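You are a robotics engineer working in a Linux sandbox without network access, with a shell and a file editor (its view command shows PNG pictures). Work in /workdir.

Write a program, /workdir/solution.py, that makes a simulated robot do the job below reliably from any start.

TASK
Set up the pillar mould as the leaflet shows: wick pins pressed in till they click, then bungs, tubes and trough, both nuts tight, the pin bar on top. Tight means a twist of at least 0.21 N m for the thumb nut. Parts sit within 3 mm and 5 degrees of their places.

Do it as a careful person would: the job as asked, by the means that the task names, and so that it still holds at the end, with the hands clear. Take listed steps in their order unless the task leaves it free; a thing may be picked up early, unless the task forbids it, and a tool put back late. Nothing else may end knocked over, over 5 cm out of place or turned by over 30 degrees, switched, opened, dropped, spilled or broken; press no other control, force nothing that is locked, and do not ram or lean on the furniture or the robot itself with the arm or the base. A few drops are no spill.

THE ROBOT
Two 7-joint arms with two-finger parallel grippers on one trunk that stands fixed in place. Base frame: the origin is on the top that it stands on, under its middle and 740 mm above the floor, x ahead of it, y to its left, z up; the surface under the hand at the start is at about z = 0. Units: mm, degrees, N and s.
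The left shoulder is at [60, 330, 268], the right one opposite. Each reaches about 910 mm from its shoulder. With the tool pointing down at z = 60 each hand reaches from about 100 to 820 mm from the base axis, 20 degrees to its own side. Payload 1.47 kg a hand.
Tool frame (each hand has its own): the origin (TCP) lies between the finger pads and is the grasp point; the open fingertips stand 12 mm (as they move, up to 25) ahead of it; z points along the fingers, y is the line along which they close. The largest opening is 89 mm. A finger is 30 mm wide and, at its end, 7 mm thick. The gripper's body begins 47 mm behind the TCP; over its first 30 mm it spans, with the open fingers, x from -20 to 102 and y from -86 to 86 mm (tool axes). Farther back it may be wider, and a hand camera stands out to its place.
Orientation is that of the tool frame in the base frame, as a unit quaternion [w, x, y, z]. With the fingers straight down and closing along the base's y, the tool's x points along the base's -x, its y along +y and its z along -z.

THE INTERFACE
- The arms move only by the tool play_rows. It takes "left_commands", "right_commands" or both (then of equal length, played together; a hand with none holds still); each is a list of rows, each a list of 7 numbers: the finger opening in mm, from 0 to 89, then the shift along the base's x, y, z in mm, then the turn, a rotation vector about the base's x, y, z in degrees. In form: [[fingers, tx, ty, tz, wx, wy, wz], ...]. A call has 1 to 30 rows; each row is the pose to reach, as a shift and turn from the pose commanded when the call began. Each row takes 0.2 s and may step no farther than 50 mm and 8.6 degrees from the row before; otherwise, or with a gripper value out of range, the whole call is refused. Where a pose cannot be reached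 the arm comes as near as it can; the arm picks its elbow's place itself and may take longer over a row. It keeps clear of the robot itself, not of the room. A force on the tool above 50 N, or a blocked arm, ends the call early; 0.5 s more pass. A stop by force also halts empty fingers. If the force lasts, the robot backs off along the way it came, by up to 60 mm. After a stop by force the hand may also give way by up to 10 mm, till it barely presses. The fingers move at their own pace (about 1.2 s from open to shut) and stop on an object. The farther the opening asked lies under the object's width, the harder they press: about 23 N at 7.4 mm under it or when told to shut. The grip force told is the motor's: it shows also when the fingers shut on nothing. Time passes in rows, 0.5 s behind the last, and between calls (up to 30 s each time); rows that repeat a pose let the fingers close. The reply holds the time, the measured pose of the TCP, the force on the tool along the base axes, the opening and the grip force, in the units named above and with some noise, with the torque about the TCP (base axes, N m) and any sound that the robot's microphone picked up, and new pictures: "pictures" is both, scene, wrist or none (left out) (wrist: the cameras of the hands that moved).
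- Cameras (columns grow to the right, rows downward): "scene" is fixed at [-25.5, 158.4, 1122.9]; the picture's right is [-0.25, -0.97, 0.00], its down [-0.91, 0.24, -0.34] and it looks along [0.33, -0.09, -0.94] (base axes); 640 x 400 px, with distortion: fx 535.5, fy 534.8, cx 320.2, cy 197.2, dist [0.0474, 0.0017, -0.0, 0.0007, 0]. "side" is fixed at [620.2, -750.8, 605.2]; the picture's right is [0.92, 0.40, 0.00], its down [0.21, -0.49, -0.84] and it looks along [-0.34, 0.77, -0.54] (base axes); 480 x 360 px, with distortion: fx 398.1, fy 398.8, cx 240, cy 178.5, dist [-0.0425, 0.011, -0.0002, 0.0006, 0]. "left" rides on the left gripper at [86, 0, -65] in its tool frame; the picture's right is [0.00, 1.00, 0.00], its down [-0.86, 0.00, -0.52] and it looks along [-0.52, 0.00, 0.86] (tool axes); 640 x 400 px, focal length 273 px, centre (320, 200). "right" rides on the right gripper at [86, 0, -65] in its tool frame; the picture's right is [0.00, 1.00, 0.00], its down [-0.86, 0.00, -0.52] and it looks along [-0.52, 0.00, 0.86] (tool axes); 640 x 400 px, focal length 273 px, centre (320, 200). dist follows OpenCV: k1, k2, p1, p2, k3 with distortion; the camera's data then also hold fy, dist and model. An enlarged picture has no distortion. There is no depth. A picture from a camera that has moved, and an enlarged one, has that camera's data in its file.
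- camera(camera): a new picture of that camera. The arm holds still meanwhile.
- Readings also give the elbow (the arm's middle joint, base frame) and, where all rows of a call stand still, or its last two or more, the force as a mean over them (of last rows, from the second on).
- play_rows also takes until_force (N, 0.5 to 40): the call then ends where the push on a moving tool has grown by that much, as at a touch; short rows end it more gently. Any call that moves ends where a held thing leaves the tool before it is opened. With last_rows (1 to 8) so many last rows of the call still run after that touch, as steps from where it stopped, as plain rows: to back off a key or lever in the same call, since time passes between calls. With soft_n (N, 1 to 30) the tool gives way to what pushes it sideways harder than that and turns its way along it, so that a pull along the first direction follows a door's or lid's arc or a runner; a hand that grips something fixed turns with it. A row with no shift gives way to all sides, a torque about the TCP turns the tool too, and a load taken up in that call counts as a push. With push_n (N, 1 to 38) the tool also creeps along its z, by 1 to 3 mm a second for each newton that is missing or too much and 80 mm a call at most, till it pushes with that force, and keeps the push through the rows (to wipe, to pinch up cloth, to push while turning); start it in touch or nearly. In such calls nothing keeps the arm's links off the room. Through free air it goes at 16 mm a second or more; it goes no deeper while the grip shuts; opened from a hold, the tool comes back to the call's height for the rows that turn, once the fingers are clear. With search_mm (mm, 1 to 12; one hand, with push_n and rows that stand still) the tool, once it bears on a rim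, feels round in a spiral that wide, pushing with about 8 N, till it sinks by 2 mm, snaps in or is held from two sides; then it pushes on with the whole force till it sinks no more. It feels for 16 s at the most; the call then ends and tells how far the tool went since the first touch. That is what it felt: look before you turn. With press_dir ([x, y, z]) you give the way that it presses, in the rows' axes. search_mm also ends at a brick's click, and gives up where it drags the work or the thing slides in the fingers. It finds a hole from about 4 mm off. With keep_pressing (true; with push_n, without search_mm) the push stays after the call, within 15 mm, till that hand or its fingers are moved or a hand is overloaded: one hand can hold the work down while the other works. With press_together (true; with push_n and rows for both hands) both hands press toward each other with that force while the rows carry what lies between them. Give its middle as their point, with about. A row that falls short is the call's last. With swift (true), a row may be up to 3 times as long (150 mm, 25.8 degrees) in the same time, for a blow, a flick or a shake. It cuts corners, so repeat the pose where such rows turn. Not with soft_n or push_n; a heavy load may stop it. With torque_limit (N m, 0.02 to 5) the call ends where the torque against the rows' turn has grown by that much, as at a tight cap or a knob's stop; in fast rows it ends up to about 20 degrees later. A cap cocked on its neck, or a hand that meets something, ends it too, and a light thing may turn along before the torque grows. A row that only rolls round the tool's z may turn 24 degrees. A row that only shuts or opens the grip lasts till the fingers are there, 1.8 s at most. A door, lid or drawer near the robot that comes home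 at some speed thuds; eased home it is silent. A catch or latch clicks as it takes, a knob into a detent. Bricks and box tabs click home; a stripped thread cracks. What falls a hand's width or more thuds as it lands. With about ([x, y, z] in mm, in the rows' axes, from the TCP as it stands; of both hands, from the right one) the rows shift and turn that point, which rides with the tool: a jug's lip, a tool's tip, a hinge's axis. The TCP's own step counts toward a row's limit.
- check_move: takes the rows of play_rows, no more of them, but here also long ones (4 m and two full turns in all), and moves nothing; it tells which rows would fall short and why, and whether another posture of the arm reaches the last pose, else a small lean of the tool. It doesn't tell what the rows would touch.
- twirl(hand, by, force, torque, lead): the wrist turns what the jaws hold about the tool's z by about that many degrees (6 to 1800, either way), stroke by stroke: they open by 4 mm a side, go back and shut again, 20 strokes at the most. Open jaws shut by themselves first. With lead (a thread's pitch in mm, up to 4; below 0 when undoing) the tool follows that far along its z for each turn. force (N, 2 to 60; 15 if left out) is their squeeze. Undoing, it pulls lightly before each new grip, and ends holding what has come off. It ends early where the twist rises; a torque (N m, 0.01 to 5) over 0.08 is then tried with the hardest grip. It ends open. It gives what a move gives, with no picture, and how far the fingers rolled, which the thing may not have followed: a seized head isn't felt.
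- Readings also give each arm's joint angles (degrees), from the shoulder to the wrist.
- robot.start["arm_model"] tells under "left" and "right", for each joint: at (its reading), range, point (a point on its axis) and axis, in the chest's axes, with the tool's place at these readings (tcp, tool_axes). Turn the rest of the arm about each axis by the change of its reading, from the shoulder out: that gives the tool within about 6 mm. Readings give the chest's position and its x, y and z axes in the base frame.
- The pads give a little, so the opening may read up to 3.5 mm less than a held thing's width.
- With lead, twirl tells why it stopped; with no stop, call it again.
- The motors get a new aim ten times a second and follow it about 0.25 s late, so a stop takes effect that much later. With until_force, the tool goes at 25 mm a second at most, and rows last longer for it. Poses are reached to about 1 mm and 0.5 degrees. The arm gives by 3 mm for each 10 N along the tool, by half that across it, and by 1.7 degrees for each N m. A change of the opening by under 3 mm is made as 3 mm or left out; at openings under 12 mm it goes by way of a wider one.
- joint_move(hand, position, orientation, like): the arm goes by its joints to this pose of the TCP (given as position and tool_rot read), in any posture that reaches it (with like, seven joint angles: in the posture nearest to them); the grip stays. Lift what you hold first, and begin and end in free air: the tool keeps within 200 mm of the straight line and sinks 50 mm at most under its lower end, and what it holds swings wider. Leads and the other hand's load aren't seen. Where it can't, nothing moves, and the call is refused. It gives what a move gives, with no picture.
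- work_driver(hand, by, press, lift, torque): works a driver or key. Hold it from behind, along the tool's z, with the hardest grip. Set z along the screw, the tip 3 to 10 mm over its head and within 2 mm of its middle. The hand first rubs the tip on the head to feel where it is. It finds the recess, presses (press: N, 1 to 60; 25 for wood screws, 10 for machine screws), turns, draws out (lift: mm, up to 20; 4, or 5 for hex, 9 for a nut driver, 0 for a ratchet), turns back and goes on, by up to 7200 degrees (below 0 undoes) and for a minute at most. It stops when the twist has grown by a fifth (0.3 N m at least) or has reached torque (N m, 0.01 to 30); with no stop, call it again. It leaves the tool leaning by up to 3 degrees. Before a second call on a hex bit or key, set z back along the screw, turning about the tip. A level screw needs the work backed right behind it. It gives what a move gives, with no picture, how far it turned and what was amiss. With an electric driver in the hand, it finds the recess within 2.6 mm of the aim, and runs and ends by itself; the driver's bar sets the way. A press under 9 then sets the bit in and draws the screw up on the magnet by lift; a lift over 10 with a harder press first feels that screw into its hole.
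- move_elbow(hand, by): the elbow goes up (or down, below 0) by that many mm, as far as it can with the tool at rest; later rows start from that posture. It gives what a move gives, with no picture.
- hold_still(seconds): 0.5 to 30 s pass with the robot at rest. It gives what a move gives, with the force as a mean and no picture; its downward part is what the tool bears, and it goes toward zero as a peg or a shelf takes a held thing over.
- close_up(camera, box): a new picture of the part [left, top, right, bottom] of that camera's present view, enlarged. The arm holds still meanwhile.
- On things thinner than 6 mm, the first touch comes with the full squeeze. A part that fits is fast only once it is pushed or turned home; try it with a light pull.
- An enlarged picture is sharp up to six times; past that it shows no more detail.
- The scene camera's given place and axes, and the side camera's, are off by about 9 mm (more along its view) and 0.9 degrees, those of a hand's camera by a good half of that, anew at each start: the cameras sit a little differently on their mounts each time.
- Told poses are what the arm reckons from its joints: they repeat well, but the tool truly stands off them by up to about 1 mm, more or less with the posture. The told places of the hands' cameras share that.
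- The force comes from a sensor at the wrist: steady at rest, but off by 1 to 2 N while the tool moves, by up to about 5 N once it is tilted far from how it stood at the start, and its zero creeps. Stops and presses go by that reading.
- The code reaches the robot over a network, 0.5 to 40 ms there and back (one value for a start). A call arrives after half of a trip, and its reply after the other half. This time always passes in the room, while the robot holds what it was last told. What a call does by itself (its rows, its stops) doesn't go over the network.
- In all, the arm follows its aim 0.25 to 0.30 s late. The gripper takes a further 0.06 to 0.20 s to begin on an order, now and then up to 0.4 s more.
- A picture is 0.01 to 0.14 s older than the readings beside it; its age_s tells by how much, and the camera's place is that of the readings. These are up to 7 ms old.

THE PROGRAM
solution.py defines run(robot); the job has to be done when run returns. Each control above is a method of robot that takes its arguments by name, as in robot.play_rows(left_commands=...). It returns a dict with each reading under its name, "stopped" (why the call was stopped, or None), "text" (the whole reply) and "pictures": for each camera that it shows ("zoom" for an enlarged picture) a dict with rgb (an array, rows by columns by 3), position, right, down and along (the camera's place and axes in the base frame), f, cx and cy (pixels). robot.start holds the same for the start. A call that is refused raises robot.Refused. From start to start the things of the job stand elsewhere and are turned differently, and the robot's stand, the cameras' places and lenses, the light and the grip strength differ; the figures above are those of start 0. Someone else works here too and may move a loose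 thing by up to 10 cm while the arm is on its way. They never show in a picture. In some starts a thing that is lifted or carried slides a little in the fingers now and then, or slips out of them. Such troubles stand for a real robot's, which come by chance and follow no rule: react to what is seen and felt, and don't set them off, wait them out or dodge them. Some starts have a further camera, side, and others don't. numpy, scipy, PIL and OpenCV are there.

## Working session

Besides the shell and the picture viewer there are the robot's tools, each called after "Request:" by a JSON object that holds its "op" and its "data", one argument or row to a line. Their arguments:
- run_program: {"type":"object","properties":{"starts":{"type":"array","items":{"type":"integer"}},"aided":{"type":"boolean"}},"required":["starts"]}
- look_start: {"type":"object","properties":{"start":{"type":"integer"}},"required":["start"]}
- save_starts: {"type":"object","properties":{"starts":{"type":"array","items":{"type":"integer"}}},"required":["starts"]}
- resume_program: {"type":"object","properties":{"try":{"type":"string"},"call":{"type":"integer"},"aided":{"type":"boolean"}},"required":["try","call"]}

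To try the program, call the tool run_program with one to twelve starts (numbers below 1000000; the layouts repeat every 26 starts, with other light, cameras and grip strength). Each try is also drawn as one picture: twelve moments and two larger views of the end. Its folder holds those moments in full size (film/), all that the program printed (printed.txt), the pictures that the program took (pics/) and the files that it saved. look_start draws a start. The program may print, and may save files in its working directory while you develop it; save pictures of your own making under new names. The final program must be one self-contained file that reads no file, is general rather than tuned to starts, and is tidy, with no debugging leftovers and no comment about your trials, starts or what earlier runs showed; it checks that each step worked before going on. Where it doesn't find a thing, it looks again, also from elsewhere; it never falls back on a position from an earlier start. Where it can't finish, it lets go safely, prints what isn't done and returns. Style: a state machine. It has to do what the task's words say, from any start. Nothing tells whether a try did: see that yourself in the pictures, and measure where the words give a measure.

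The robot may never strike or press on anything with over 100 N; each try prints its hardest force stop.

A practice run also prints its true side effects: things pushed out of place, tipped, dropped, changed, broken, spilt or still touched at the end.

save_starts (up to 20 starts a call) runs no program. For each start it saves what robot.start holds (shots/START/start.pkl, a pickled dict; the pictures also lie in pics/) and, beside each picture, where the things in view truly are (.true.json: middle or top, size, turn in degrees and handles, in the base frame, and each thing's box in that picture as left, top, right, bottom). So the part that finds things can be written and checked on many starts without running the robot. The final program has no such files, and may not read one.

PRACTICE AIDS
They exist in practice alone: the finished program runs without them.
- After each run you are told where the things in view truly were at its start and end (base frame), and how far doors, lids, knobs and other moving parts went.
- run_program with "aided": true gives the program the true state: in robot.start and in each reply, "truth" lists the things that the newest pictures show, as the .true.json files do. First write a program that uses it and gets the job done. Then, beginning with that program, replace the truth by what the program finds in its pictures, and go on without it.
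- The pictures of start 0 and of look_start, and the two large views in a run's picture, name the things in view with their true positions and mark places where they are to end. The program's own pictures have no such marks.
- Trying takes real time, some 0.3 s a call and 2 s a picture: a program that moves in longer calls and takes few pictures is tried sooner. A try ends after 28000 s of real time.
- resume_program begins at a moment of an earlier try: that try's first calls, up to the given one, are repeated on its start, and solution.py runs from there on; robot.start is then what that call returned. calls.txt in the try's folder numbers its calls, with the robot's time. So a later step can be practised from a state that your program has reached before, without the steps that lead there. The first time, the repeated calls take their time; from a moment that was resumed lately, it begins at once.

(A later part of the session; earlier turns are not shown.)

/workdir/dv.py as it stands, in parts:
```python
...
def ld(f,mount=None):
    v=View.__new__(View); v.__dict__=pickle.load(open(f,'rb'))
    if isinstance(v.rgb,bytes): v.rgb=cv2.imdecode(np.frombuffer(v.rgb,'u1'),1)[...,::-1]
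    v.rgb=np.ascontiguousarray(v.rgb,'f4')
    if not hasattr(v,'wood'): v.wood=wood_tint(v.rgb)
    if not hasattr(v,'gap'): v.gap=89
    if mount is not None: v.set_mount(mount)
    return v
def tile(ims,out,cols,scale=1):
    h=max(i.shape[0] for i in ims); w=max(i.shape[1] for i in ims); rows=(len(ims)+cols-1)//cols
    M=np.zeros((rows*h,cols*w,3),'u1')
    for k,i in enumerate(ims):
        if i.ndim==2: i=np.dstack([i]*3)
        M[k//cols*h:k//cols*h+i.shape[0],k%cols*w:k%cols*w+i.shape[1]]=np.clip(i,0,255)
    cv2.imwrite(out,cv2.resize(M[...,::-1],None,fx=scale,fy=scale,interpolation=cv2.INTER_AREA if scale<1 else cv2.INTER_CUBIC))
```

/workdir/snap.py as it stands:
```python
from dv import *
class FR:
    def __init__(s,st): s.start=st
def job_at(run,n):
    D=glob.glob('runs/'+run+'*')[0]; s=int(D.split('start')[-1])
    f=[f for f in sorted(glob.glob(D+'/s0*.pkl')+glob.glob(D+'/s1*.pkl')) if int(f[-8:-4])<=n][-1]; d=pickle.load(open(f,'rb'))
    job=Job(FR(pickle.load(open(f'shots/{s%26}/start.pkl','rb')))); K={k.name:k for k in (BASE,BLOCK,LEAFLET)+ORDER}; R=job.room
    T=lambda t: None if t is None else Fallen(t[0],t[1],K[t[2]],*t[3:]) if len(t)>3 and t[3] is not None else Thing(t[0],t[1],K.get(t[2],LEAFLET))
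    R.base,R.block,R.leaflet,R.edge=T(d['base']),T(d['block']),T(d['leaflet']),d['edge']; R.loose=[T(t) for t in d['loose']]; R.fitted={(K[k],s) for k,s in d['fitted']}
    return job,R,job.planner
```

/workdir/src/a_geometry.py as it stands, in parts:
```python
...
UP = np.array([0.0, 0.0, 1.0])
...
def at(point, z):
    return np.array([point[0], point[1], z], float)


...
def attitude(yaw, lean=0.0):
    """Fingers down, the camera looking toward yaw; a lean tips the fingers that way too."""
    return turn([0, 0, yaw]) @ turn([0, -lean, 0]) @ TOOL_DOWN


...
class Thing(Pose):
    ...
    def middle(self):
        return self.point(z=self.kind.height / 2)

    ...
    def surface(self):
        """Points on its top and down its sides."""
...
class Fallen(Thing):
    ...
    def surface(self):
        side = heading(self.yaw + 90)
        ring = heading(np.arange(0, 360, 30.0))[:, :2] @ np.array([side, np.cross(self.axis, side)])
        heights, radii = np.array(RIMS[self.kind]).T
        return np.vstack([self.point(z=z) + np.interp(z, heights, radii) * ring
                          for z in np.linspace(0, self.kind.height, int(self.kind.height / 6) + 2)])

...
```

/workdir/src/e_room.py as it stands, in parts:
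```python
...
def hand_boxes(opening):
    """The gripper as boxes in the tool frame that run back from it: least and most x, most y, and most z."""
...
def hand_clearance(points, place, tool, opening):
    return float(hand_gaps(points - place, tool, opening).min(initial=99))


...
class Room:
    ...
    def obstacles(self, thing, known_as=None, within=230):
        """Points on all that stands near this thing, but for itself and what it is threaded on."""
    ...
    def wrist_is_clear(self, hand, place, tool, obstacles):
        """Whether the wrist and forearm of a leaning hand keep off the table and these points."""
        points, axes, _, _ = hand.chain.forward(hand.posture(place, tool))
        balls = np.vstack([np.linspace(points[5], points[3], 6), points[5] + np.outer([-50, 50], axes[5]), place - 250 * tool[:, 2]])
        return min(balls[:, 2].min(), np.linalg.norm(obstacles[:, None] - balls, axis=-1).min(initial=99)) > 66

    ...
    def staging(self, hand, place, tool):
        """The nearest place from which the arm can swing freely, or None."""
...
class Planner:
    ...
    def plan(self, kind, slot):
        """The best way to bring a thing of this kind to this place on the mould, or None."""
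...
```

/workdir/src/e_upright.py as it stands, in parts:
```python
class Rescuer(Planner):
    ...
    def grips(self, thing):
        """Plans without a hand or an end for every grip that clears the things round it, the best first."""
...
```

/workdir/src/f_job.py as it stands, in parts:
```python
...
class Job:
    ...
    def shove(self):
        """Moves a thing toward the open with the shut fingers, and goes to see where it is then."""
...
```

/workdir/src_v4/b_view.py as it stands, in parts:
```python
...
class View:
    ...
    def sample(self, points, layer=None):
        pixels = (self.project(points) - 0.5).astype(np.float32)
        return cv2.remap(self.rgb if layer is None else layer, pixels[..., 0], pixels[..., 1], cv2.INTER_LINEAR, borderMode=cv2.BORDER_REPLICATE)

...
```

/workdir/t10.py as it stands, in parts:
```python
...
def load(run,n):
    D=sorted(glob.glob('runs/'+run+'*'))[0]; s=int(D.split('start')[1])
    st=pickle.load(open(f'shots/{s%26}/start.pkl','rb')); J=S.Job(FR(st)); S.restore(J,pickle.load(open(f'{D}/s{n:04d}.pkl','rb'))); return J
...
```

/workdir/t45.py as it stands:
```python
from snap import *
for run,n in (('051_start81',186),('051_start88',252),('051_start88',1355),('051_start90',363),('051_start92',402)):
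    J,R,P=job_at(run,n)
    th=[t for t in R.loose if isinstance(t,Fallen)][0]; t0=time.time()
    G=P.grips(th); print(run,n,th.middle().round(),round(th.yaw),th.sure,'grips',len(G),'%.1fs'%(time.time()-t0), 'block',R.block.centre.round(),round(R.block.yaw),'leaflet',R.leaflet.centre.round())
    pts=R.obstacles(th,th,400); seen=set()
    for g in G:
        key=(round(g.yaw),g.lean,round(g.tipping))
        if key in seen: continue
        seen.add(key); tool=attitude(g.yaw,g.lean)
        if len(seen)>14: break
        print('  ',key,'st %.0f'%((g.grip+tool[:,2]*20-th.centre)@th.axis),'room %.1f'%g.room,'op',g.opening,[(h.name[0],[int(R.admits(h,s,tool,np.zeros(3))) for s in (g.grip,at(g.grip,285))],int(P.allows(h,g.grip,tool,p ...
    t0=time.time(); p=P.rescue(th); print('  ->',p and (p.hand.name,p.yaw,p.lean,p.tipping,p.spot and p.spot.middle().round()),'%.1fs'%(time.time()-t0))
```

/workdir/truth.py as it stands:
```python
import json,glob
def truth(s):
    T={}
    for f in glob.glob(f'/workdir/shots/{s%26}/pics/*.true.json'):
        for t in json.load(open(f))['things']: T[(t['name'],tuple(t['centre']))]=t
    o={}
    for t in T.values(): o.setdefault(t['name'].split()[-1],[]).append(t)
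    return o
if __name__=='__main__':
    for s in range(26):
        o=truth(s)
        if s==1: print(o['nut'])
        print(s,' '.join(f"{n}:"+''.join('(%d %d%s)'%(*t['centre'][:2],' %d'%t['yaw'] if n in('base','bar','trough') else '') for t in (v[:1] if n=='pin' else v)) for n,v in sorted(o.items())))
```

```bash
cd /workdir; cat dv.py | head -30; timeout 400 python3 t45.py 2>&1 | cut -c1-200; nproc
```

```text
import pickle,glob,sys,time
for f in sorted(glob.glob('/workdir/src/[a-z]_*.py')): exec(compile(open(f).read(),f,'exec'))
from truth import truth
np.set_printoptions(precision=2,suppress=True,linewidth=170)
def ld(f,mount=None):
    v=View.__new__(View); v.__dict__=pickle.load(open(f,'rb'))
    if isinstance(v.rgb,bytes): v.rgb=cv2.imdecode(np.frombuffer(v.rgb,'u1'),1)[...,::-1]
    v.rgb=np.ascontiguousarray(v.rgb,'f4')
    if not hasattr(v,'wood'): v.wood=wood_tint(v.rgb)
    if not hasattr(v,'gap'): v.gap=89
    if mount is not None: v.set_mount(mount)
    return v
def tile(ims,out,cols,scale=1):
    h=max(i.shape[0] for i in ims); w=max(i.shape[1] for i in ims); rows=(len(ims)+cols-1)//cols
    M=np.zeros((rows*h,cols*w,3),'u1')
    for k,i in enumerate(ims):
        if i.ndim==2: i=np.dstack([i]*3)
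        M[k//cols*h:k//cols*h+i.shape[0],k%cols*w:k%cols*w+i.shape[1]]=np.clip(i,0,255)
    cv2.imwrite(out,cv2.resize(M[...,::-1],None,fx=scale,fy=scale,interpolation=cv2.INTER_AREA if scale<1 else cv2.INTER_CUBIC))
051_start81 186 [269. 150.   2.] -90 False grips 0 0.1s block [259. 533.   0.] 91 leaflet [528. 229.   0.]
  -> None 0.2s
051_start88 252 [280. 249.   2.] -107 True grips 28 0.1s block [250. 465.   0.] 80 leaflet [517.  74.   0.]
   (-107, 0, 0) st 25 room 10.0 op 18 [('l', [1, 1], 0), ('r', [0, 0], 0)]
   (73, 0, 0) st 25 room 10.0 op 18 [('l', [1, 1], 0), ('r', [0, 0], 0)]
   (-107, 8, 0) st 38 room 10.0 op 18 [('l', [1, 1], 0), ('r', [0, 0], 0)]
   (73, 8, 0) st 12 room 10.0 op 18 [('l', [1, 1], 0), ('r', [0, 0], 0)]
   (-107, -8, 0) st 12 room 10.0 op 18 [('l', [1, 1], 0), ('r', [0, 0], 0)]
   (73, -8, 0) st 38 room 10.0 op 18 [('l', [1, 1], 0), ('r', [0, 0], 0)]
  -> None 0.3s
051_start88 1355 [272. 219.   2.] -110 False grips 0 0.1s block [250. 465.   0.] 80 leaflet [517.  74.   0.]
  -> None 0.1s
051_start90 363 [215. 117.  18.] -178 False grips 224 0.3s block [251. 334.   0.] 107 leaflet [504. -58.   0.]
   (2, 0, 0) st 67 room 10.0 op 18 [('l', [1, 1], 1), ('r', [1, 1], 1)]
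   (-178, 0, 0) st 118 room 10.0 op 18 [('l', [1, 1], 0), ('r', [0, 0], 0)]
   (2, 8, 0) st 54 room 10.0 op 18 [('l', [1, 1], 1), ('r', [1, 1], 1)]
   (2, -8, 0) st 80 room 10.0 op 18 [('l', [1, 1], 1), ('r', [1, 1], 1)]
   (-178, 8, 0) st 123 room 10.0 op 18 [('l', [1, 1], 1), ('r', [0, 0], 0)]
   (-178, -8, 0) st 77 room 10.0 op 18 [('l', [1, 1], 0), ('r', [1, 1], 1)]
   (-178, 15, 0) st 124 room 10.0 op 18 [('l', [1, 1], 1), ('r', [1, 1], 1)]
   (2, -15, 0) st 124 room 10.0 op 18 [('l', [1, 1], 1), ('r', [1, 1], 1)]
   (2, 15, 0) st 15 room 8.8 op 18 [('l', [1, 1], 1), ('r', [1, 1], 1)]
   (2, -30, 0) st 125 room 10.0 op 18 [('l', [1, 1], 1), ('r', [1, 1], 1)]
   (-178, -15, 0) st 112 room 4.4 op 18 [('l', [1, 1], 0), ('r', [0, 0], 0)]
   (-178, -30, 0) st 110 room 8.9 op 18 [('l', [1, 1], 0), ('r', [0, 0], 0)]
   (2, 35, 0) st 111 room 8.0 op 18 [('l', [1, 1], 1), ('r', [0, 0], 0)]
   (2, 25, 0) st 16 room 6.4 op 18 [('l', [1, 1], 1), ('r', [1, 1], 1)]
  -> ('right', 2.2710195190195464, 0, -0.0, array([218., 117.,  18.])) 3.5s
051_start92 402 [ 530. -224.   14.] 47 False grips 878 0.6s block [342. 459.   0.] 80 leaflet [529.  77.   0.]
   (40, 0, 0) st 6 room 10.0 op 48 [('l', [0, 0], 0), ('r', [1, 1], 1)]
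   (60, 0, 0) st 6 room 10.0 op 48 [('l', [0, 0], 0), ('r', [1, 1], 1)]
   (200, 0, 0) st 6 room 10.0 op 48 [('l', [0, 0], 0), ('r', [1, 1], 1)]
   (20, 0, 0) st 6 room 10.0 op 48 [('l', [0, 0], 0), ('r', [0, 0], 0)]
   (80, 0, 0) st 6 room 10.0 op 48 [('l', [0, 0], 0), ('r', [1, 1], 1)]
   (260, 0, 0) st 6 room 10.0 op 48 [('l', [0, 0], 0), ('r', [1, 1], 1)]
   (40, -15, 0) st -1 room 10.0 op 48 [('l', [0, 0], 0), ('r', [1, 1], 1)]
   (40, 15, 0) st 10 room 9.9 op 48 [('l', [0, 0], 0), ('r', [1, 1], 1)]
   (220, -15, 0) st 10 room 9.9 op 48 [('l', [0, 0], 0), ('r', [1, 1], 1)]
   (180, 0, 0) st 6 room 10.0 op 48 [('l', [0, 0], 0), ('r', [1, 1], 1)]
   (60, 15, 0) st 10 room 10.0 op 48 [('l', [0, 0], 0), ('r', [1, 1], 1)]
   (60, -15, 0) st -1 room 10.0 op 48 [('l', [1, 0], 0), ('r', [1, 1], 1)]
   (240, -15, 0) st 10 room 10.0 op 48 [('l', [0, 0], 0), ('r', [1, 1], 1)]
   (100, 0, 0) st 6 room 10.0 op 48 [('l', [0, 0], 0), ('r', [1, 1], 1)]
  -> ('right', 40, 0, 0.0, array([ 533., -299.,   10.])) 0.8s
2
```

```bash
cd /workdir; cat src/b_view.py src/c_find.py
```

```text
# ---------------------------------------------------------------- pictures

class View:
    """A hand camera's picture, placed in the base frame by way of the camera's mount."""

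    def __init__(self, picture, tcp, gap, mount):
        self.rgb, self.gap = picture["rgb"].astype(np.float32), gap
        self.f, self.centre = picture["f"], np.array([picture["cx"], picture["cy"]])
        told = np.array([picture["right"], picture["down"], picture["along"]]).T @ CAMERA_AXES
        self.tool, self.tcp = Rotation.from_matrix(told).as_matrix(), np.array(tcp, float)
        self.wood = wood_tint(self.rgb)
        self.set_mount(mount)

    def set_mount(self, mount):
        self.place = self.tcp + self.tool @ (CAMERA_AT + mount[:3])
        self.axes = turn(mount[3:]) @ CAMERA_AXES @ self.tool.T

    def project(self, points):
        seen = (np.asarray(points, float) - self.place) @ self.axes.T
        return self.centre + self.f * seen[..., :2] / np.maximum(seen[..., 2:], 1e-3)

    def shows(self, points, margin=0.0):
        pixels = self.project(points)
        return ((pixels > margin) & (pixels < np.array(self.rgb.shape[1::-1]) - margin)).all(-1)

    def behind_fingers(self, points):
        """Whether the hand's own fingers hide these points."""
        eye = (self.place - self.tcp) @ self.tool
        sight = (points - self.place) @ self.tool
        hidden = np.zeros(sight.shape[:-1], bool)
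        for face in (-16.0, 0.0, 16.0):
            share = (face - eye[0]) / np.minimum(sight[..., 0], -1e-6)
            side = np.abs(eye[1] + share * sight[..., 1]) - self.gap / 2
            back = finger_reach(self.gap) + 2 - eye[2] - share * sight[..., 2]
            hidden |= (share < 1) & (back > 0) & (side > -2) & (side < 10 + 0.6 * back)
        return hidden

    def grain(self, point):
        """The size of a pixel at this point."""
        return float((point - self.place) @ self.axes[2] / self.f)

    def at_height(self, point, z):
        """Where the line of sight to this point passes the height z."""
        return self.place + (point - self.place) * (z - self.place[2]) / (point[2] - self.place[2])

    def sample(self, points, layer=None):
        pixels = (self.project(points) - 0.5).astype(np.float32)
        return cv2.remap(self.rgb if layer is None else layer, pixels[..., 0], pixels[..., 1], cv2.INTER_LINEAR, borderMode=cv2.BORDER_REPLICATE)

    def plan(self, centre, half, step, yaw=0.0):
        """The picture laid flat on the level square round centre: its colours and their places."""
        along, across = (np.arange(-h, h + step / 2, step) for h in np.broadcast_to(half, 2))
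        places = centre + along[:, None, None] * heading(yaw) + across[None, :, None] * heading(yaw + 90)
        return self.sample(places), places


def ring_map(plan, radius):
    """From -1 to 1: how steadily the plan darkens outward on a circle of this radius (in cells)."""
    smooth = cv2.GaussianBlur(plan, (0, 0), 0.8)
    down, right = cv2.Sobel(smooth, cv2.CV_32F, 0, 1), cv2.Sobel(smooth, cv2.CV_32F, 1, 0)
    size = np.hypot(down, right)
    size += np.percentile(size, 80) + 1e-6
    rows, columns = np.mgrid[-int(radius + 3):int(radius + 4), -int(radius + 3):int(radius + 4)]
    rows, columns = rows - rows.mean(), columns - columns.mean()
    distance = np.hypot(rows, columns) + 1e-9
    weight = np.exp(-0.5 * ((distance - radius) / 0.8) ** 2)
    weight /= weight.sum() * distance
    return -(cv2.filter2D(down / size, -1, weight * rows) + cv2.filter2D(right / size, -1, weight * columns))


def best_place(score, places):
    cell = np.unravel_index(score.argmax(), score.shape)
    return places[cell].copy(), float(score[cell])


def fit_circle(view, shade, centre, radius, reach):
    """Fits a level circle to the edge where shade(colours) falls outward.

    Gives its centre, its radius and the share of its rim that was found.
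    """
    centre, spokes = np.array(centre, float), heading(np.arange(0, 360, 4.0))
    pixel = max(view.grain(centre), 0.1)
    slope, index = np.c_[spokes[:, :2], np.ones(len(spokes))], np.arange(len(spokes))
    for width in (max(reach, 2.5 * pixel), max(reach / 2, 2.5 * pixel), 2.5 * pixel):
        steps = np.arange(-width - 2 * pixel, width + 2 * pixel, pixel / 2)
        profile = shade(view.sample(centre + spokes[:, None] * (radius + steps)[None, :, None]))
        fall = cv2.GaussianBlur(-np.gradient(profile, axis=1), (9, 1), 1.5)
        peak = fall[:, 3:-3].argmax(1) + 3
        before, top, after = (fall[index, peak + k] for k in (-1, 0, 1))
        edge = steps[peak] + np.clip((before - after) / np.minimum(2 * (before - 2 * top + after), -1e-9), -1, 1) * pixel / 2
        weight = np.ones(len(edge))
        for _ in range(10):
            change = np.linalg.lstsq(slope * weight[:, None], edge * weight, rcond=None)[0]
            miss = edge - slope @ change
            weight = (1 + (miss / max(0.3 * pixel, np.median(np.abs(miss)))) ** 2) ** -0.75
        centre[:2] += change[:2]
        radius += change[2]
    return centre, radius, float(np.mean((np.abs(miss) < max(0.8 * pixel, 0.02 * radius, 0.25)) & (top > 0)))


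def find_marks(view, pose, marks, slack):
    """The marks that this picture shows within slack of their places, as pairs of place and centre."""
    step = marks.radius / 10
    shown = [along for along in marks.places
             if view.shows(pose.point(along, marks.z), 20) and not view.behind_fingers(pose.point(along, marks.z))]
    maps = []
    for along in shown:
        colours, places = view.plan(pose.point(along, marks.z), slack + 1.5 * marks.radius, step)
        inside = np.linalg.norm(places - pose.point(along, marks.z), axis=-1) < slack
        maps.append((ring_map(marks.shade(colours), 10) * inside, places))
    if not maps:
        return []
    play = 2 * int(2.5 / step) + 1
    together = sum(maximum_filter(score, play) for score, _ in maps)
    near = maximum_filter(together >= together.max() - 1e-6, play)
    found = []
    for along, (score, places) in zip(shown, maps):
        centre, strength = best_place(score * near, places)
        if strength > 0.33 and view.shows(centre, 5 + marks.radius / view.grain(centre)):
            centre, radius, share = fit_circle(view, marks.shade, centre, marks.radius, 0.15 * marks.radius)
            if share > 0.55 and abs(radius - marks.radius) < 0.4 + 0.08 * marks.radius:
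                found.append((along, centre))
    return found


def measure(view, pose, marks, slack):
    """The pose that the marks in this picture give, or None where it shows none."""
    found = find_marks(view, pose, marks, slack)
    if not found:
        return None
    alongs, centres = (np.array(part) for part in zip(*found))
    yaw = pose.yaw
    if np.ptp(alongs) >= 80:
        yaw += wrap(bearing((alongs - alongs.mean()) @ centres) - yaw)
    return Pose(at(np.median(centres - alongs[:, None] * heading(yaw), axis=0), pose.centre[2]), yaw)


def adjust(sightings, base, mount):
    """The camera's mount and the base's pose that fit the pixels of the sockets best, and the misfit."""
    def misses(x):
        pose, out = Pose(at(x[6:8], 0), x[8]), []
        for view, pixels in sightings:
            view.set_mount(x[:6])
            for along, pixel in pixels:
                point = pose.point(along, BASE.marks.z)
                out.append((view.project(point) - pixel) * view.grain(point))
        return np.r_[np.ravel(out), x[:3] / 100, x[3:6] / 5]

    fit = least_squares(misses, np.r_[mount, base.centre[:2], base.yaw], loss="soft_l1", f_scale=0.3)
    return fit.x[:6], Pose(at(fit.x[6:8], 0), fit.x[8]), float(np.percentile(np.abs(misses(fit.x)[:-6]), 80))


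# ---------------------------------------------------------------- finding things

def tints(colours):
    """Red against green, green against blue, and brightness, as logarithms."""
    logs = np.log(colours + 8)
    return np.stack([logs[..., 0] - logs[..., 1], logs[..., 1] - logs[..., 2], logs[..., 1]], -1)


def wood_tint(rgb):
    """The tint of the table top, which is what most of the warm pixels show."""
    tint = tints(cv2.blur(rgb, (5, 5))[::4, ::4]).reshape(-1, 3)
    wooden = tint[(tint[:, 0] > 0.15) & (tint[:, 1] > 0.15) & (tint[:, 2] > 3.7)]
    return np.median(wooden if len(wooden) > 100 else tint, axis=0)


def qualities(colours, wood):
    """How red, tan, grey and so on these colours are: 0 for the table, about 1 for a part."""
    tint = tints(colours)
    reddish, golden, light = tint[..., 0], tint[..., 1], tint[..., 2] - wood[2]
    hue = golden - reddish * wood[1] / wood[0]
    grey = np.clip((0.7 - (reddish + golden) / (wood[0] + wood[1])) / 0.45, 0, 1)
    green = np.clip((0.25 * golden + wood[0] - 0.33 - reddish) / 0.15, 0, 1)
    glare = np.clip((light - 0.5) / 0.3, 0, 1)
    tan = np.minimum(hue / 0.13, (wood[0] + 0.02 - reddish) / 0.1)
    return {"red": -hue / 0.6, "tan": tan * (1 - grey), "grey": grey, "green": green * (1 - glare),
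            "brass": np.maximum((hue - 0.15) / 0.3 * (1 - grey), glare), "dark": (-light - 0.3) / 0.6}


def overhead(views, centre, half, step):
    """Qualities of the level patch round centre, as most of the views see them, and their places."""
    layers = {}
    for view in views:
        colours, places = view.plan(centre, half, step)
        unseen = ~view.shows(places) | view.behind_fingers(places)
        for name, layer in qualities(cv2.GaussianBlur(colours, (0, 0), 0.6), view.wood).items():
            layers.setdefault(name, []).append(np.where(unseen, np.inf, np.clip(layer, 0, 1)))
    seen = np.isfinite(layers["red"]).sum(0)
    middle = np.stack([np.maximum(seen - 1, 0) // 2, seen // 2]).clip(0, len(views) - 1)
    maps = {name: np.where(seen > 0, np.take_along_axis(np.sort(stack, 0), middle, 0).mean(0), 0).astype(np.float32)
            for name, stack in layers.items()}
    return dict(maps, seen=seen > 0), places


def band(layer, step, inner, outer):
    """The mean of a layer between two radii round each cell."""
    reach = int(outer / step) + 1
    distance = np.hypot(*np.mgrid[-reach:reach + 1, -reach:reach + 1]) * step
    kernel = np.clip((outer - distance) / step + 0.5, 0, 1) * np.clip((distance - inner) / step + 0.5, 0, 1)
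    return cv2.filter2D(layer, -1, kernel / kernel.sum())


def round_score(kind, maps, step):
    """How well each cell does as the middle of this round thing."""
    if kind is BUNG:
        return band(maps["red"], step, 3, 13) - band(maps["red"], step, 22, 28)
    if kind is NUT:
        return band(maps["brass"], step, 5, 13) - band(maps["brass"], step, 20, 26)
    rim = band(maps["grey"], step, 14, 16) - band(maps["grey"], step, 18, 21)
    hollow = band(maps["dark"], step, -1, 12) - band(maps["dark"], step, 14.5, 16)
    return 1.5 * np.minimum(rim, hollow)


def long_score(kind, maps, step, yaw):
    """How well each cell does as the middle of this long thing, lying at this yaw."""
    layer = maps[{BASE: "green", BLOCK: "tan", BAR: "tan"}.get(kind, "grey")]
    side = int(np.hypot(*layer.shape))
    spin = np.array([heading(yaw + 90), heading(yaw)])[:, 1::-1]
    warp = np.c_[spin, side / 2 - spin @ (np.array(layer.shape[::-1]) - 1) / 2]
    upright = cv2.warpAffine(np.dstack([layer, maps["seen"]]).astype(np.float32), warp, (side, side))

    def mean(length, width, along=0.0, across=0.0):
        box = cv2.blur(upright, (2 * round(width / step / 2 - 0.5) + 1, 2 * round(length / step / 2 - 0.5) + 1))
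        return np.roll(box[..., 0] / (0.3 + 0.7 * np.maximum(box[..., 1], 0.45)), (-round(along / step), -round(across / step)), (0, 1))

    near, far = (mean(kind.length, 10, across=way * (kind.width / 2 + 10)) for way in (1, -1))
    ends = sum(mean(20, kind.width, along=way * (kind.length / 2 + 12)) for way in (1, -1))
    flanks = near + 1 - far if kind is LEAFLET else np.maximum(near, far)
    score = mean(kind.length, kind.width - 2) - 0.15 * ends - flanks
    return cv2.warpAffine(score, warp, layer.shape[::-1], flags=cv2.INTER_LINEAR | cv2.WARP_INVERSE_MAP)


def search(kind, views, centre, half, least=0.5):
    """Poses where this kind of thing stands in the level patch round centre, the likeliest first."""
    step = 3.0 if kind.long else 1.5
    level = {TROUGH: 6.0, BUNG: 15.0}.get(kind, kind.height)
    maps, places = overhead(views, centre + level * UP, np.add(half, kind.length / 2 + 15), step)
    yaws = np.arange(0, 180, 2.5) if kind.long else [0.0]
    scores = np.array([long_score(kind, maps, step, yaw) if kind.long else round_score(kind, maps, step) for yaw in yaws])
    score, which = scores.max(0), scores.argmax(0)
    score[(np.abs(places - at(centre, 0))[..., :2] > half).any(-1)] = 0
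    score *= score == maximum_filter(score, 7)
    found = []
    for cell in np.argsort(-score, axis=None)[:np.count_nonzero(score > least)]:
        place = places.reshape(-1, 3)[cell]
        if all(apart(place, other.centre) > max(0.6 * kind.length, 28) for other in found):
            found.append(Pose(at(place, centre[2]), float(yaws[which.flat[cell]])))
    return found


def table_edge(views):
    """How far to the left the table top is seen to reach: a wall may stand right behind it."""
    layers = []
    for view in views:
        colours, places = view.plan(np.array([330.0, 680.0, 0.0]), (200, 300), 2.0)
        unseen = ~view.shows(places) | view.behind_fingers(places)
        layers.append(np.ma.array(tints(colours)[..., :2].sum(-1), mask=unseen))
    colour = np.ma.vstack(layers)
    profile = np.where(colour.count(0) > 40, np.ma.median(colour, axis=0).filled(0), 0)
    return float(places[0, np.cumsum(profile - 0.68 * np.median(profile[:40])).argmax(), 1])
```

```bash
cd /workdir; cat src/c_pose.py; cat ed.py
```

```text
# ---------------------------------------------------------------- things that have fallen

FLANKS = {PIN: 3.6, TUBE: 15.5}
BORES = {BUNG: (5.5, 2.25), NUT: (3.7, 3.7)}


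def climb(score, middles, axes, length, reach):
    """Improves poses by random steps that shrink from reach mm; gives the best one and its score."""
    chance = np.random.default_rng(0)
    for size in np.geomspace(reach, 0.25, 30):
        steps = chance.normal(0, size, (2, len(axes), max(24, 400 // len(axes)), 3))
        steps[:, :, 0] = 0
        middles, axes = middles[:, None] + 0.6 * steps[0], unit(axes[:, None] + steps[1] * 2 / length)
        values = score(middles.reshape(-1, 3), axes.reshape(-1, 3), size).reshape(steps.shape[1:3])
        kept = np.argsort(-values.max(1))[:max(len(values) * 7 // 8, 1)]
        middles, axes = (part[kept, values[kept].argmax(1)] for part in (middles, axes))
    return middles[0], axes[0], float(values.max())


def lump_layers(view, kind):
    """Where the picture has the colour of a bung or a nut (0 to 1), and the logarithm of its red."""
    colours = cv2.GaussianBlur(view.rgb, (0, 0), 0.8)
    quality = qualities(colours, view.wood)
    mask = 2 * quality["red"] - 0.3
    if kind is NUT:
        mask = np.clip((np.log((colours[..., 1] + 2) / (colours[..., 2] + 2)) - view.wood[1] - 0.32) / 0.3, 0, 1)
        mask = np.maximum(mask, quality["brass"] * np.minimum(8 * cv2.GaussianBlur(mask, (0, 0), view.f / 60), 1))
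    return np.clip(mask, 0, 1).astype(np.float32), np.log(colours[..., 0] + 8)


def lump_score(kind, views, layers, middles, axes, blur):
    """How well the outline and the bore of a bung or nut in these poses fit the pictures."""
    heights, radii = (np.array(RIMS[kind]) - [kind.height / 2, 0]).T
    total = 0.0
    for view, (mask, light) in zip(views, layers):
        sight = unit(middles[0] - view.place)
        across = unit(np.cross(sight, view.axes[1]))
        ways = heading(np.arange(0, 360, 15.0))[:, :2] @ np.array([across, np.cross(sight, across)])
        along, facing = axes @ ways.T, -axes @ sight
        spokes = ways - along[..., None] * axes[:, None]
        rim = (along[..., None] * heights + np.linalg.norm(spokes, axis=-1)[..., None] * radii).argmax(-1)
        spokes = unit(spokes)
        points = middles[:, None] + heights[rim, None] * axes[:, None] + radii[rim, None] * spokes
        for step in (0.5 + 0.4 * blur, 1.5 + blur):
            total += (view.sample(points - step * ways, mask) - 0.5 * view.sample(points + step * ways, mask)).mean(1) / 2
        end = (middles + np.sign(facing)[:, None] * axes * kind.height / 2)[:, None]
        bore = np.take(BORES[kind], (facing > 0).astype(int))[:, None, None]
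        inside, outside = (view.sample(end + radius * spokes[:, ::2], light) for radius in (0.6 * bore, bore + 1.2 + 0.6 * blur))
        total += 0.4 * np.minimum(2 * np.abs(facing), 1) * (np.clip((outside - inside) / 0.6, -1, 1).mean(1) - 0.4)
    lowest = (middles[:, 2:] + axes[:, 2:] * heights - np.hypot(axes[:, :1], axes[:, 1:2]) * radii).min(1)
    return total / len(views) + 0.03 * np.minimum(lowest + 1.5, 0)


def find_lumps(kind, views, centre, half):
    """Bungs or nuts round centre, however they lie, as (middle, axis, score)."""
    layers = [lump_layers(view, kind) for view in views]
    side, heights = np.arange(-half, half + 1, 3.0), np.arange(4, 150, 3.0)
    grid = at(centre, 0) + np.stack(np.meshgrid(side, side, heights, indexing="ij"), -1)
    axes = unit(np.array([way for way in product((-1, 0, 1), repeat=3) if any(way)] + 3 * [UP, -UP]))
    found, hints, untried = [], [mask.copy() for mask, _ in layers], np.ones(grid.shape[:3], bool)
    for _ in range(8):
        hull = np.sort([view.sample(grid.reshape(-1, len(heights), 3), hint) for view, hint in zip(views, hints)], 0)
        hull = (0.4 * hull[0] + 0.6 * hull[1]).reshape(untried.shape)
        peak, bulk = best_place((gaussian_filter(hull, 2.2) - 0.6 * gaussian_filter(hull, (8, 8, 2))) * untried, grid)
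        if bulk < 0.22:
            break
        middle, axis, score = climb(partial(lump_score, kind, views, layers), np.tile(peak, (len(axes), 1)), axes, 40, 4.0)
        found.append((middle, axis, score))
        untried &= np.linalg.norm(grid - peak, axis=-1) > 14
        for view, hint in zip(views, hints) if score > 0.75 else ():
            cv2.circle(hint, view.project(middle).astype(int).tolist(), int(17 / view.grain(middle)), 0, -1)
    return found


def unlike(one, other):
    """How far apart two tints are; 1 is a plain difference."""
    return np.linalg.norm((one - other) * [5.0, 5.0, 1.6], axis=-1)


def metallic(tint, wood):
    return np.clip((0.8 - (tint[..., 0] + tint[..., 1]) / (wood[0] + wood[1])) / 0.4, 0, 1)


def streak(kind, middle, left, right, wood):
    """From 0 to 1: whether these tints are bare metal that stands out from what is on both sides."""
    metal = metallic(middle, wood)
    if kind is PIN:
        return metal * np.tanh(np.minimum(unlike(middle, left), unlike(middle, right)))
    return metal * np.prod([np.tanh(np.maximum((middle - side) @ [0, -2.5, 2.5], 0)) for side in (left, right)], 0) ** 0.5


def rod_score(kind, views, middles, axes, blur):
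    """How well a pin or tube in these poses follows an even streak of bare metal that stops at both ends."""
    radius, half = kind.width / 2, kind.height / 2
    stations = np.r_[np.linspace(2 + blur - half, half - 2 - blur, 16), -half - 2 - blur, half + 2 + blur, -half - 9, half + 9]
    line, scores = middles[:, None] + stations[:, None] * axes[:, None], []
    for view in views:
        across = unit(np.cross(axes, middles - view.place))[:, None]
        face = np.cross(axes[:, None], across)
        left, right = (tints(view.sample(line + way * FLANKS[kind] * across)) for way in (-1, 1))
        lanes = np.array([tints(view.sample(line + radius * (share * across + np.sqrt(1 - share ** 2) * face))) for share in (-0.4, 0, 0.4)])
        found = streak(kind, lanes, left, right, view.wood).mean(0)
        if kind is PIN:
            scores.append(found[:, :16].mean(1) + 0.15 * (found[:, [0, 15]].mean(1) - 3 * found[:, 16:].mean(1)))
        else:
            even = np.exp(-1.5 * unlike(lanes[:, :, :16], np.median(lanes[:, :, :16], axis=2, keepdims=True)).mean(0))
            ends = np.tanh(unlike(lanes[:, :, [0, 15]], lanes[:, :, 16:18])) * even[:, [0, 15]]
            scores.append(0.7 * (found[:, :16] * even).mean(1) + 0.4 * ends.mean((0, 2)))
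    lowest = middles[:, 2] - half * np.abs(axes[:, 2]) - radius * np.hypot(axes[:, 0], axes[:, 1])
    return 0.7 * np.mean(scores, 0) + 0.3 * np.min(scores, 0) + 0.03 * np.minimum(lowest + 0.5, 0)


def streaks_in(view, kind, centre, half):
    """Where this picture, laid flat, shows streaks as long as a pin or tube: their ends, the likeliest first."""
    step, count, found = FLANKS[kind] / 4, round(kind.height / 4), []
    along, across = np.arange(-half, half, 4.0), np.arange(-half, half, step)
    for yaw in np.arange(0, 180, 1.5 if kind is PIN else 6):
        places = at(centre, 12) + along[:, None, None] * heading(yaw) + across[None, :, None] * heading(yaw + 90)
        tint = tints(cv2.blur(view.sample(places), (1, 3)))
        layer = streak(kind, tint, np.roll(tint, 4, 1), np.roll(tint, -4, 1), view.wood) * view.shows(places)
        score = 2.5 * cv2.blur(layer, (3, count)) - 2.25 * cv2.blur(layer, (3, count * 3 // 2))
        peaks = (score == maximum_filter(score, (count, 9))) & (score > 0.15)
        found += [(value, place, yaw) for value, place in zip(score[peaks], places[peaks])]
    kept = []
    for _, place, yaw in sorted(found, key=lambda one: -one[0]):
        if all(abs(wrap(yaw - way, 180)) > 12 or apart(place, other) > 0.4 * kind.height for other, way in kept):
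            kept.append((place, yaw))
    return [place + np.outer([-0.5, 0.5], kind.height * heading(yaw)) for place, yaw in kept[:4]]


def find_rods(kind, views, centre, half):
    """Pins or tubes that lie round centre, as (middle, axis, score)."""
    score, found = partial(rod_score, kind, views), []
    heights = np.array(list(product(np.r_[0:30:2.0, 30:70:4.0] + kind.width / 2, repeat=2)))
    for view in views:
        for ends in streaks_in(view, kind, centre, half + 0.8 * kind.height):
            first, second = (view.at_height(end, z[:, None]) for end, z in zip(ends, heights.T))
            middles, axes = (first + second) / 2, unit(second - first)
            best = np.argsort(-score(middles, axes, 5))[:6]
            found.append(climb(score, middles[best], axes[best], kind.height, 2 + kind.width / 6))
    return found


def find_standing_tubes(views, centre, half):
    """Tubes that stand round centre, on the table or on something, as (middle, axis, score)."""
    layers = [overhead(views, at(centre, z + TUBE.height), half + 25, 1.0) for z in np.arange(0, 40, 2.0)]
    score = np.array([round_score(TUBE, maps, 1.0) for maps, _ in layers])
    peaks = (score == maximum_filter(score, (41, 25, 25))) & (score > 0.5)
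    tops = np.array([places for _, places in layers])[peaks]
    return [(top - TUBE.height / 2 * UP, UP, value) for top, value in zip(tops, score[peaks])]


def locate(kind, views, centre, half, strictness=1.0):
    """The things of this kind that views from several sides show round centre, the likeliest first."""
    if len(views) < 2:
        return []
    if kind.long:
        return [Thing(pose.centre, pose.yaw, kind) for z in (0, kind.seat) for pose in search(kind, views, at(centre, z), half, 0.4)]
    found = (find_lumps if kind in BORES else find_rods)(kind, views, centre, half)
    found += find_standing_tubes(views, centre, half) if kind is TUBE else []
    things = []
    for middle, axis, score in sorted(found, key=lambda one: -one[2]):
        if score > strictness * (0.56 if kind in FLANKS else 0.67) and all(apart(middle, other.middle()) > 15 for other in things):
            foot = middle - kind.height / 2 * axis
            level = next((z for z in (0, BASE.height, BLOCK.height) if abs(foot[2] - z) < 2.5), foot[2])
            things.append(Thing(at(middle, level), 0.0, kind) if axis[2] > 0.97 else Fallen(foot, bearing(axis), kind, axis))
    return things


def pointedness(view, end, outward):
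    """From -1 to 1: whether a pin's end near this place is blunt or pointed; 0 where the picture doesn't tell."""
    along, across = np.arange(-22, 14, 0.25), np.arange(-4.5, 4.6, 0.25)
    strip = end + along[:, None, None] * outward + across[:, None] * unit(np.cross(outward, end - view.place))
    widths = metallic(tints(cv2.GaussianBlur(view.sample(strip), (0, 0), 1.0)), view.wood).sum(1) / 4
    tip = 52 + int(np.argmax(widths[52:-12] < 0.7))
    shaft = widths[tip - 52:tip - 28]
    if not view.shows(strip).all() or view.behind_fingers(end) or not 2 < shaft.min() < shaft.max() < 5.6 or widths[tip:tip + 8].max() > 0.7:
        return 0.0
    return float(np.clip((0.8 - widths[tip - 14:tip - 2].mean() / shaft.mean()) / 0.12, -1, 1))
def sub(f,a,b,n=1):
    s=open(f).read(); assert a in s,(f,a); open(f,'w').write(s.replace(a,b) if n==0 else s.replace(a,b,n))
def cut(f,a,b,new):
    s=open(f).read(); i=s.index(a); j=s.index(b,i) if b else len(s); open(f,'w').write(s[:i]+new+s[j:])
A,B,C,D,E,J=['/workdir/src/'+x for x in ('a_geometry.py','b_view.py','c_find.py','d_arm.py','e_room.py','f_job.py')]
```

```bash
cd /workdir; cat > t47.py <<'F'
from snap import *
def draw(R,th,plan=None,out=None):
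    S=1.6; im=np.full((640,640,3),255,'u1'); c=th.middle()
    px=lambda p:(int(320-(p[1]-c[1])*S),int(320-(p[0]-c[0])*S))
    pts=R.obstacles(th,th,400)
    for p in pts[np.argsort(pts[:,2])]: cv2.circle(im,px(p),2,(int(min(255,p[2]*2)),120,255-int(min(255,p[2]*2))),-1)
    for p in th.surface(): cv2.circle(im,px(p),1,(0,0,0),-1)
    if plan is not None and hasattr(plan,'stroke'):
        tool=attitude(plan.yaw,plan.lean); t=plan.start+tool[:,2]*24
        cv2.arrowedLine(im,px(t),px(t+plan.stroke),(0,160,0),2)
        cv2.polylines(im,[np.array([px(t+tool[:,0]*a+tool[:,1]*b) for a,b in((15,7),(15,-7),(-15,-7),(-15,7))])],True,(0,160,0),1)
    return im
if __name__=='__main__':
  ims=[]
  for run,n in (('051_start81',186),('051_start88',252),('051_start88',1355)):
    J,R,P=job_at(run,n)
    th=[t for t in R.loose if isinstance(t,Fallen)][0]; t0=time.time()
    pts=R.obstacles(th,th,400)
    for g in P.grips(th)[:4]:
        tool=attitude(g.yaw,g.lean); h=R.hands[0]
        print(g.yaw,g.lean,[hand_clearance(pts,g.grip+r*UP,tool,20) for r in (40,70,100)],R.wrist_is_clear(h,g.grip,tool,pts),R.staging(h,at(g.grip,285),tool))
    p=P.shove(th); print(p and (p.hand.name,p.yaw,p.lean,p.start,p.stroke,p.on_top),time.time()-t0)
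    ims.append(draw(R,th,p))
  tile(ims,'m.png',3,0.8)
F
timeout 300 python3 t47.py
```

```text
('right', np.float64(-45.14415460868095), -20, array([264.77, 231.39,  28.56]), array([ -0.06, -23.  ,   0.  ]), False) 0.8040621280670166
-107.10155944353508 0 [32.027726545713456, 35.668827674693745, 45.5672651554983] False [322.24 284.48 285.  ]
72.89844055646492 0 [25.822337855487255, 35.668827674693745, 45.5672651554983] False [322.24 284.48 285.  ]
-107.10155944353508 0 [37.43194290744461, 47.66149859952623, 57.1591525338383] False [326.3  298.52 285.  ]
72.89844055646492 0 [23.189903397542064, 39.239923796910375, 57.1591525338383] False [326.3  298.52 285.  ]
('left', np.float64(200.0), 20, array([279.2 , 288.75,  28.56]), array([21.61,  7.87,  0.  ]), False) 2.9007110595703125
('left', np.float64(575.0), 38, array([285.51, 284.51,  28.96]), array([ -3.99, -22.65,   0.  ]), False) 3.281851291656494
```

View /workdir/m.png

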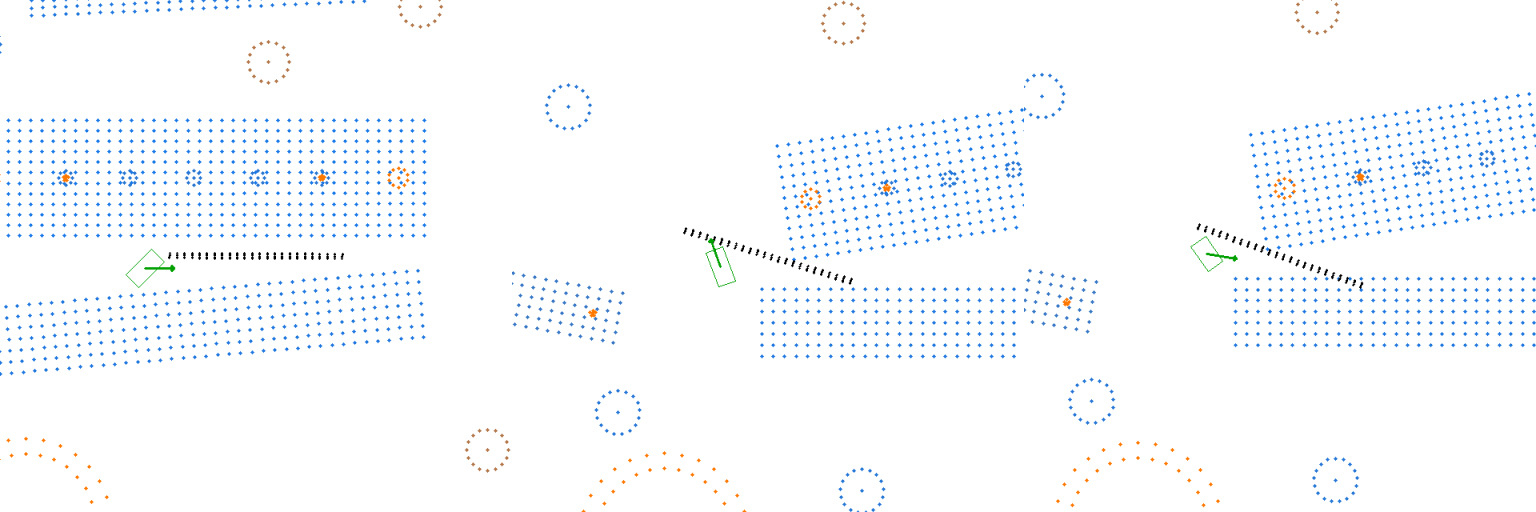

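```bash
cd /workdir; cat > t48.py <<'F'
from dv import *
best=[]
for f in sorted(glob.glob('runs/051_start81/v*.pkl')):
    d=pickle.load(open(f,'rb')); best.append((d['gap'],d['f'],f))
c=[b for b in best if b[1]<300]; print(sorted(c)[:3])
v=ld(sorted(c)[0][2]); 
ims=[]
for x in (15,-15):
    ys,zs=np.meshgrid(np.arange(-60,60,0.2),np.arange(35,-45,-0.2))
    P=v.tcp+np.stack([np.full(ys.shape,x),ys,zs],-1)@v.tool.T
    im=np.clip(v.sample(P)*2.0,0,255).astype('u1').copy()
    for y in range(-60,61,10): cv2.line(im,(int((y+60)*5),0),(int((y+60)*5),8),(255,0,0),1)
    for z in range(30,-41,-10): cv2.line(im,(0,int((35-z)*5)),(8,int((35-z)*5)),(255,0,0),1)
    lx,hx,hy,fr=hand_boxes(v.gap)
    for k in range(3):
        for s in (1,-1): cv2.line(im,(int((s*hy[k]+60)*5),int((35-fr[k])*5)),(int((s*hy[k]+60)*5),int((35-(fr[k+1] if k<2 else -45))*5)),(0,255,0),1)
    ims.append(im)
tile(ims,'m.png',2); print(v.gap)
F
timeout 100 python3 t48.py
```

```text
[(0.0, 272.8, 'runs/051_start81/v0574.pkl'), (0.0, 272.8, 'runs/051_start81/v0577.pkl'), (0.0, 272.8, 'runs/051_start81/v0580.pkl')]
0.0
```

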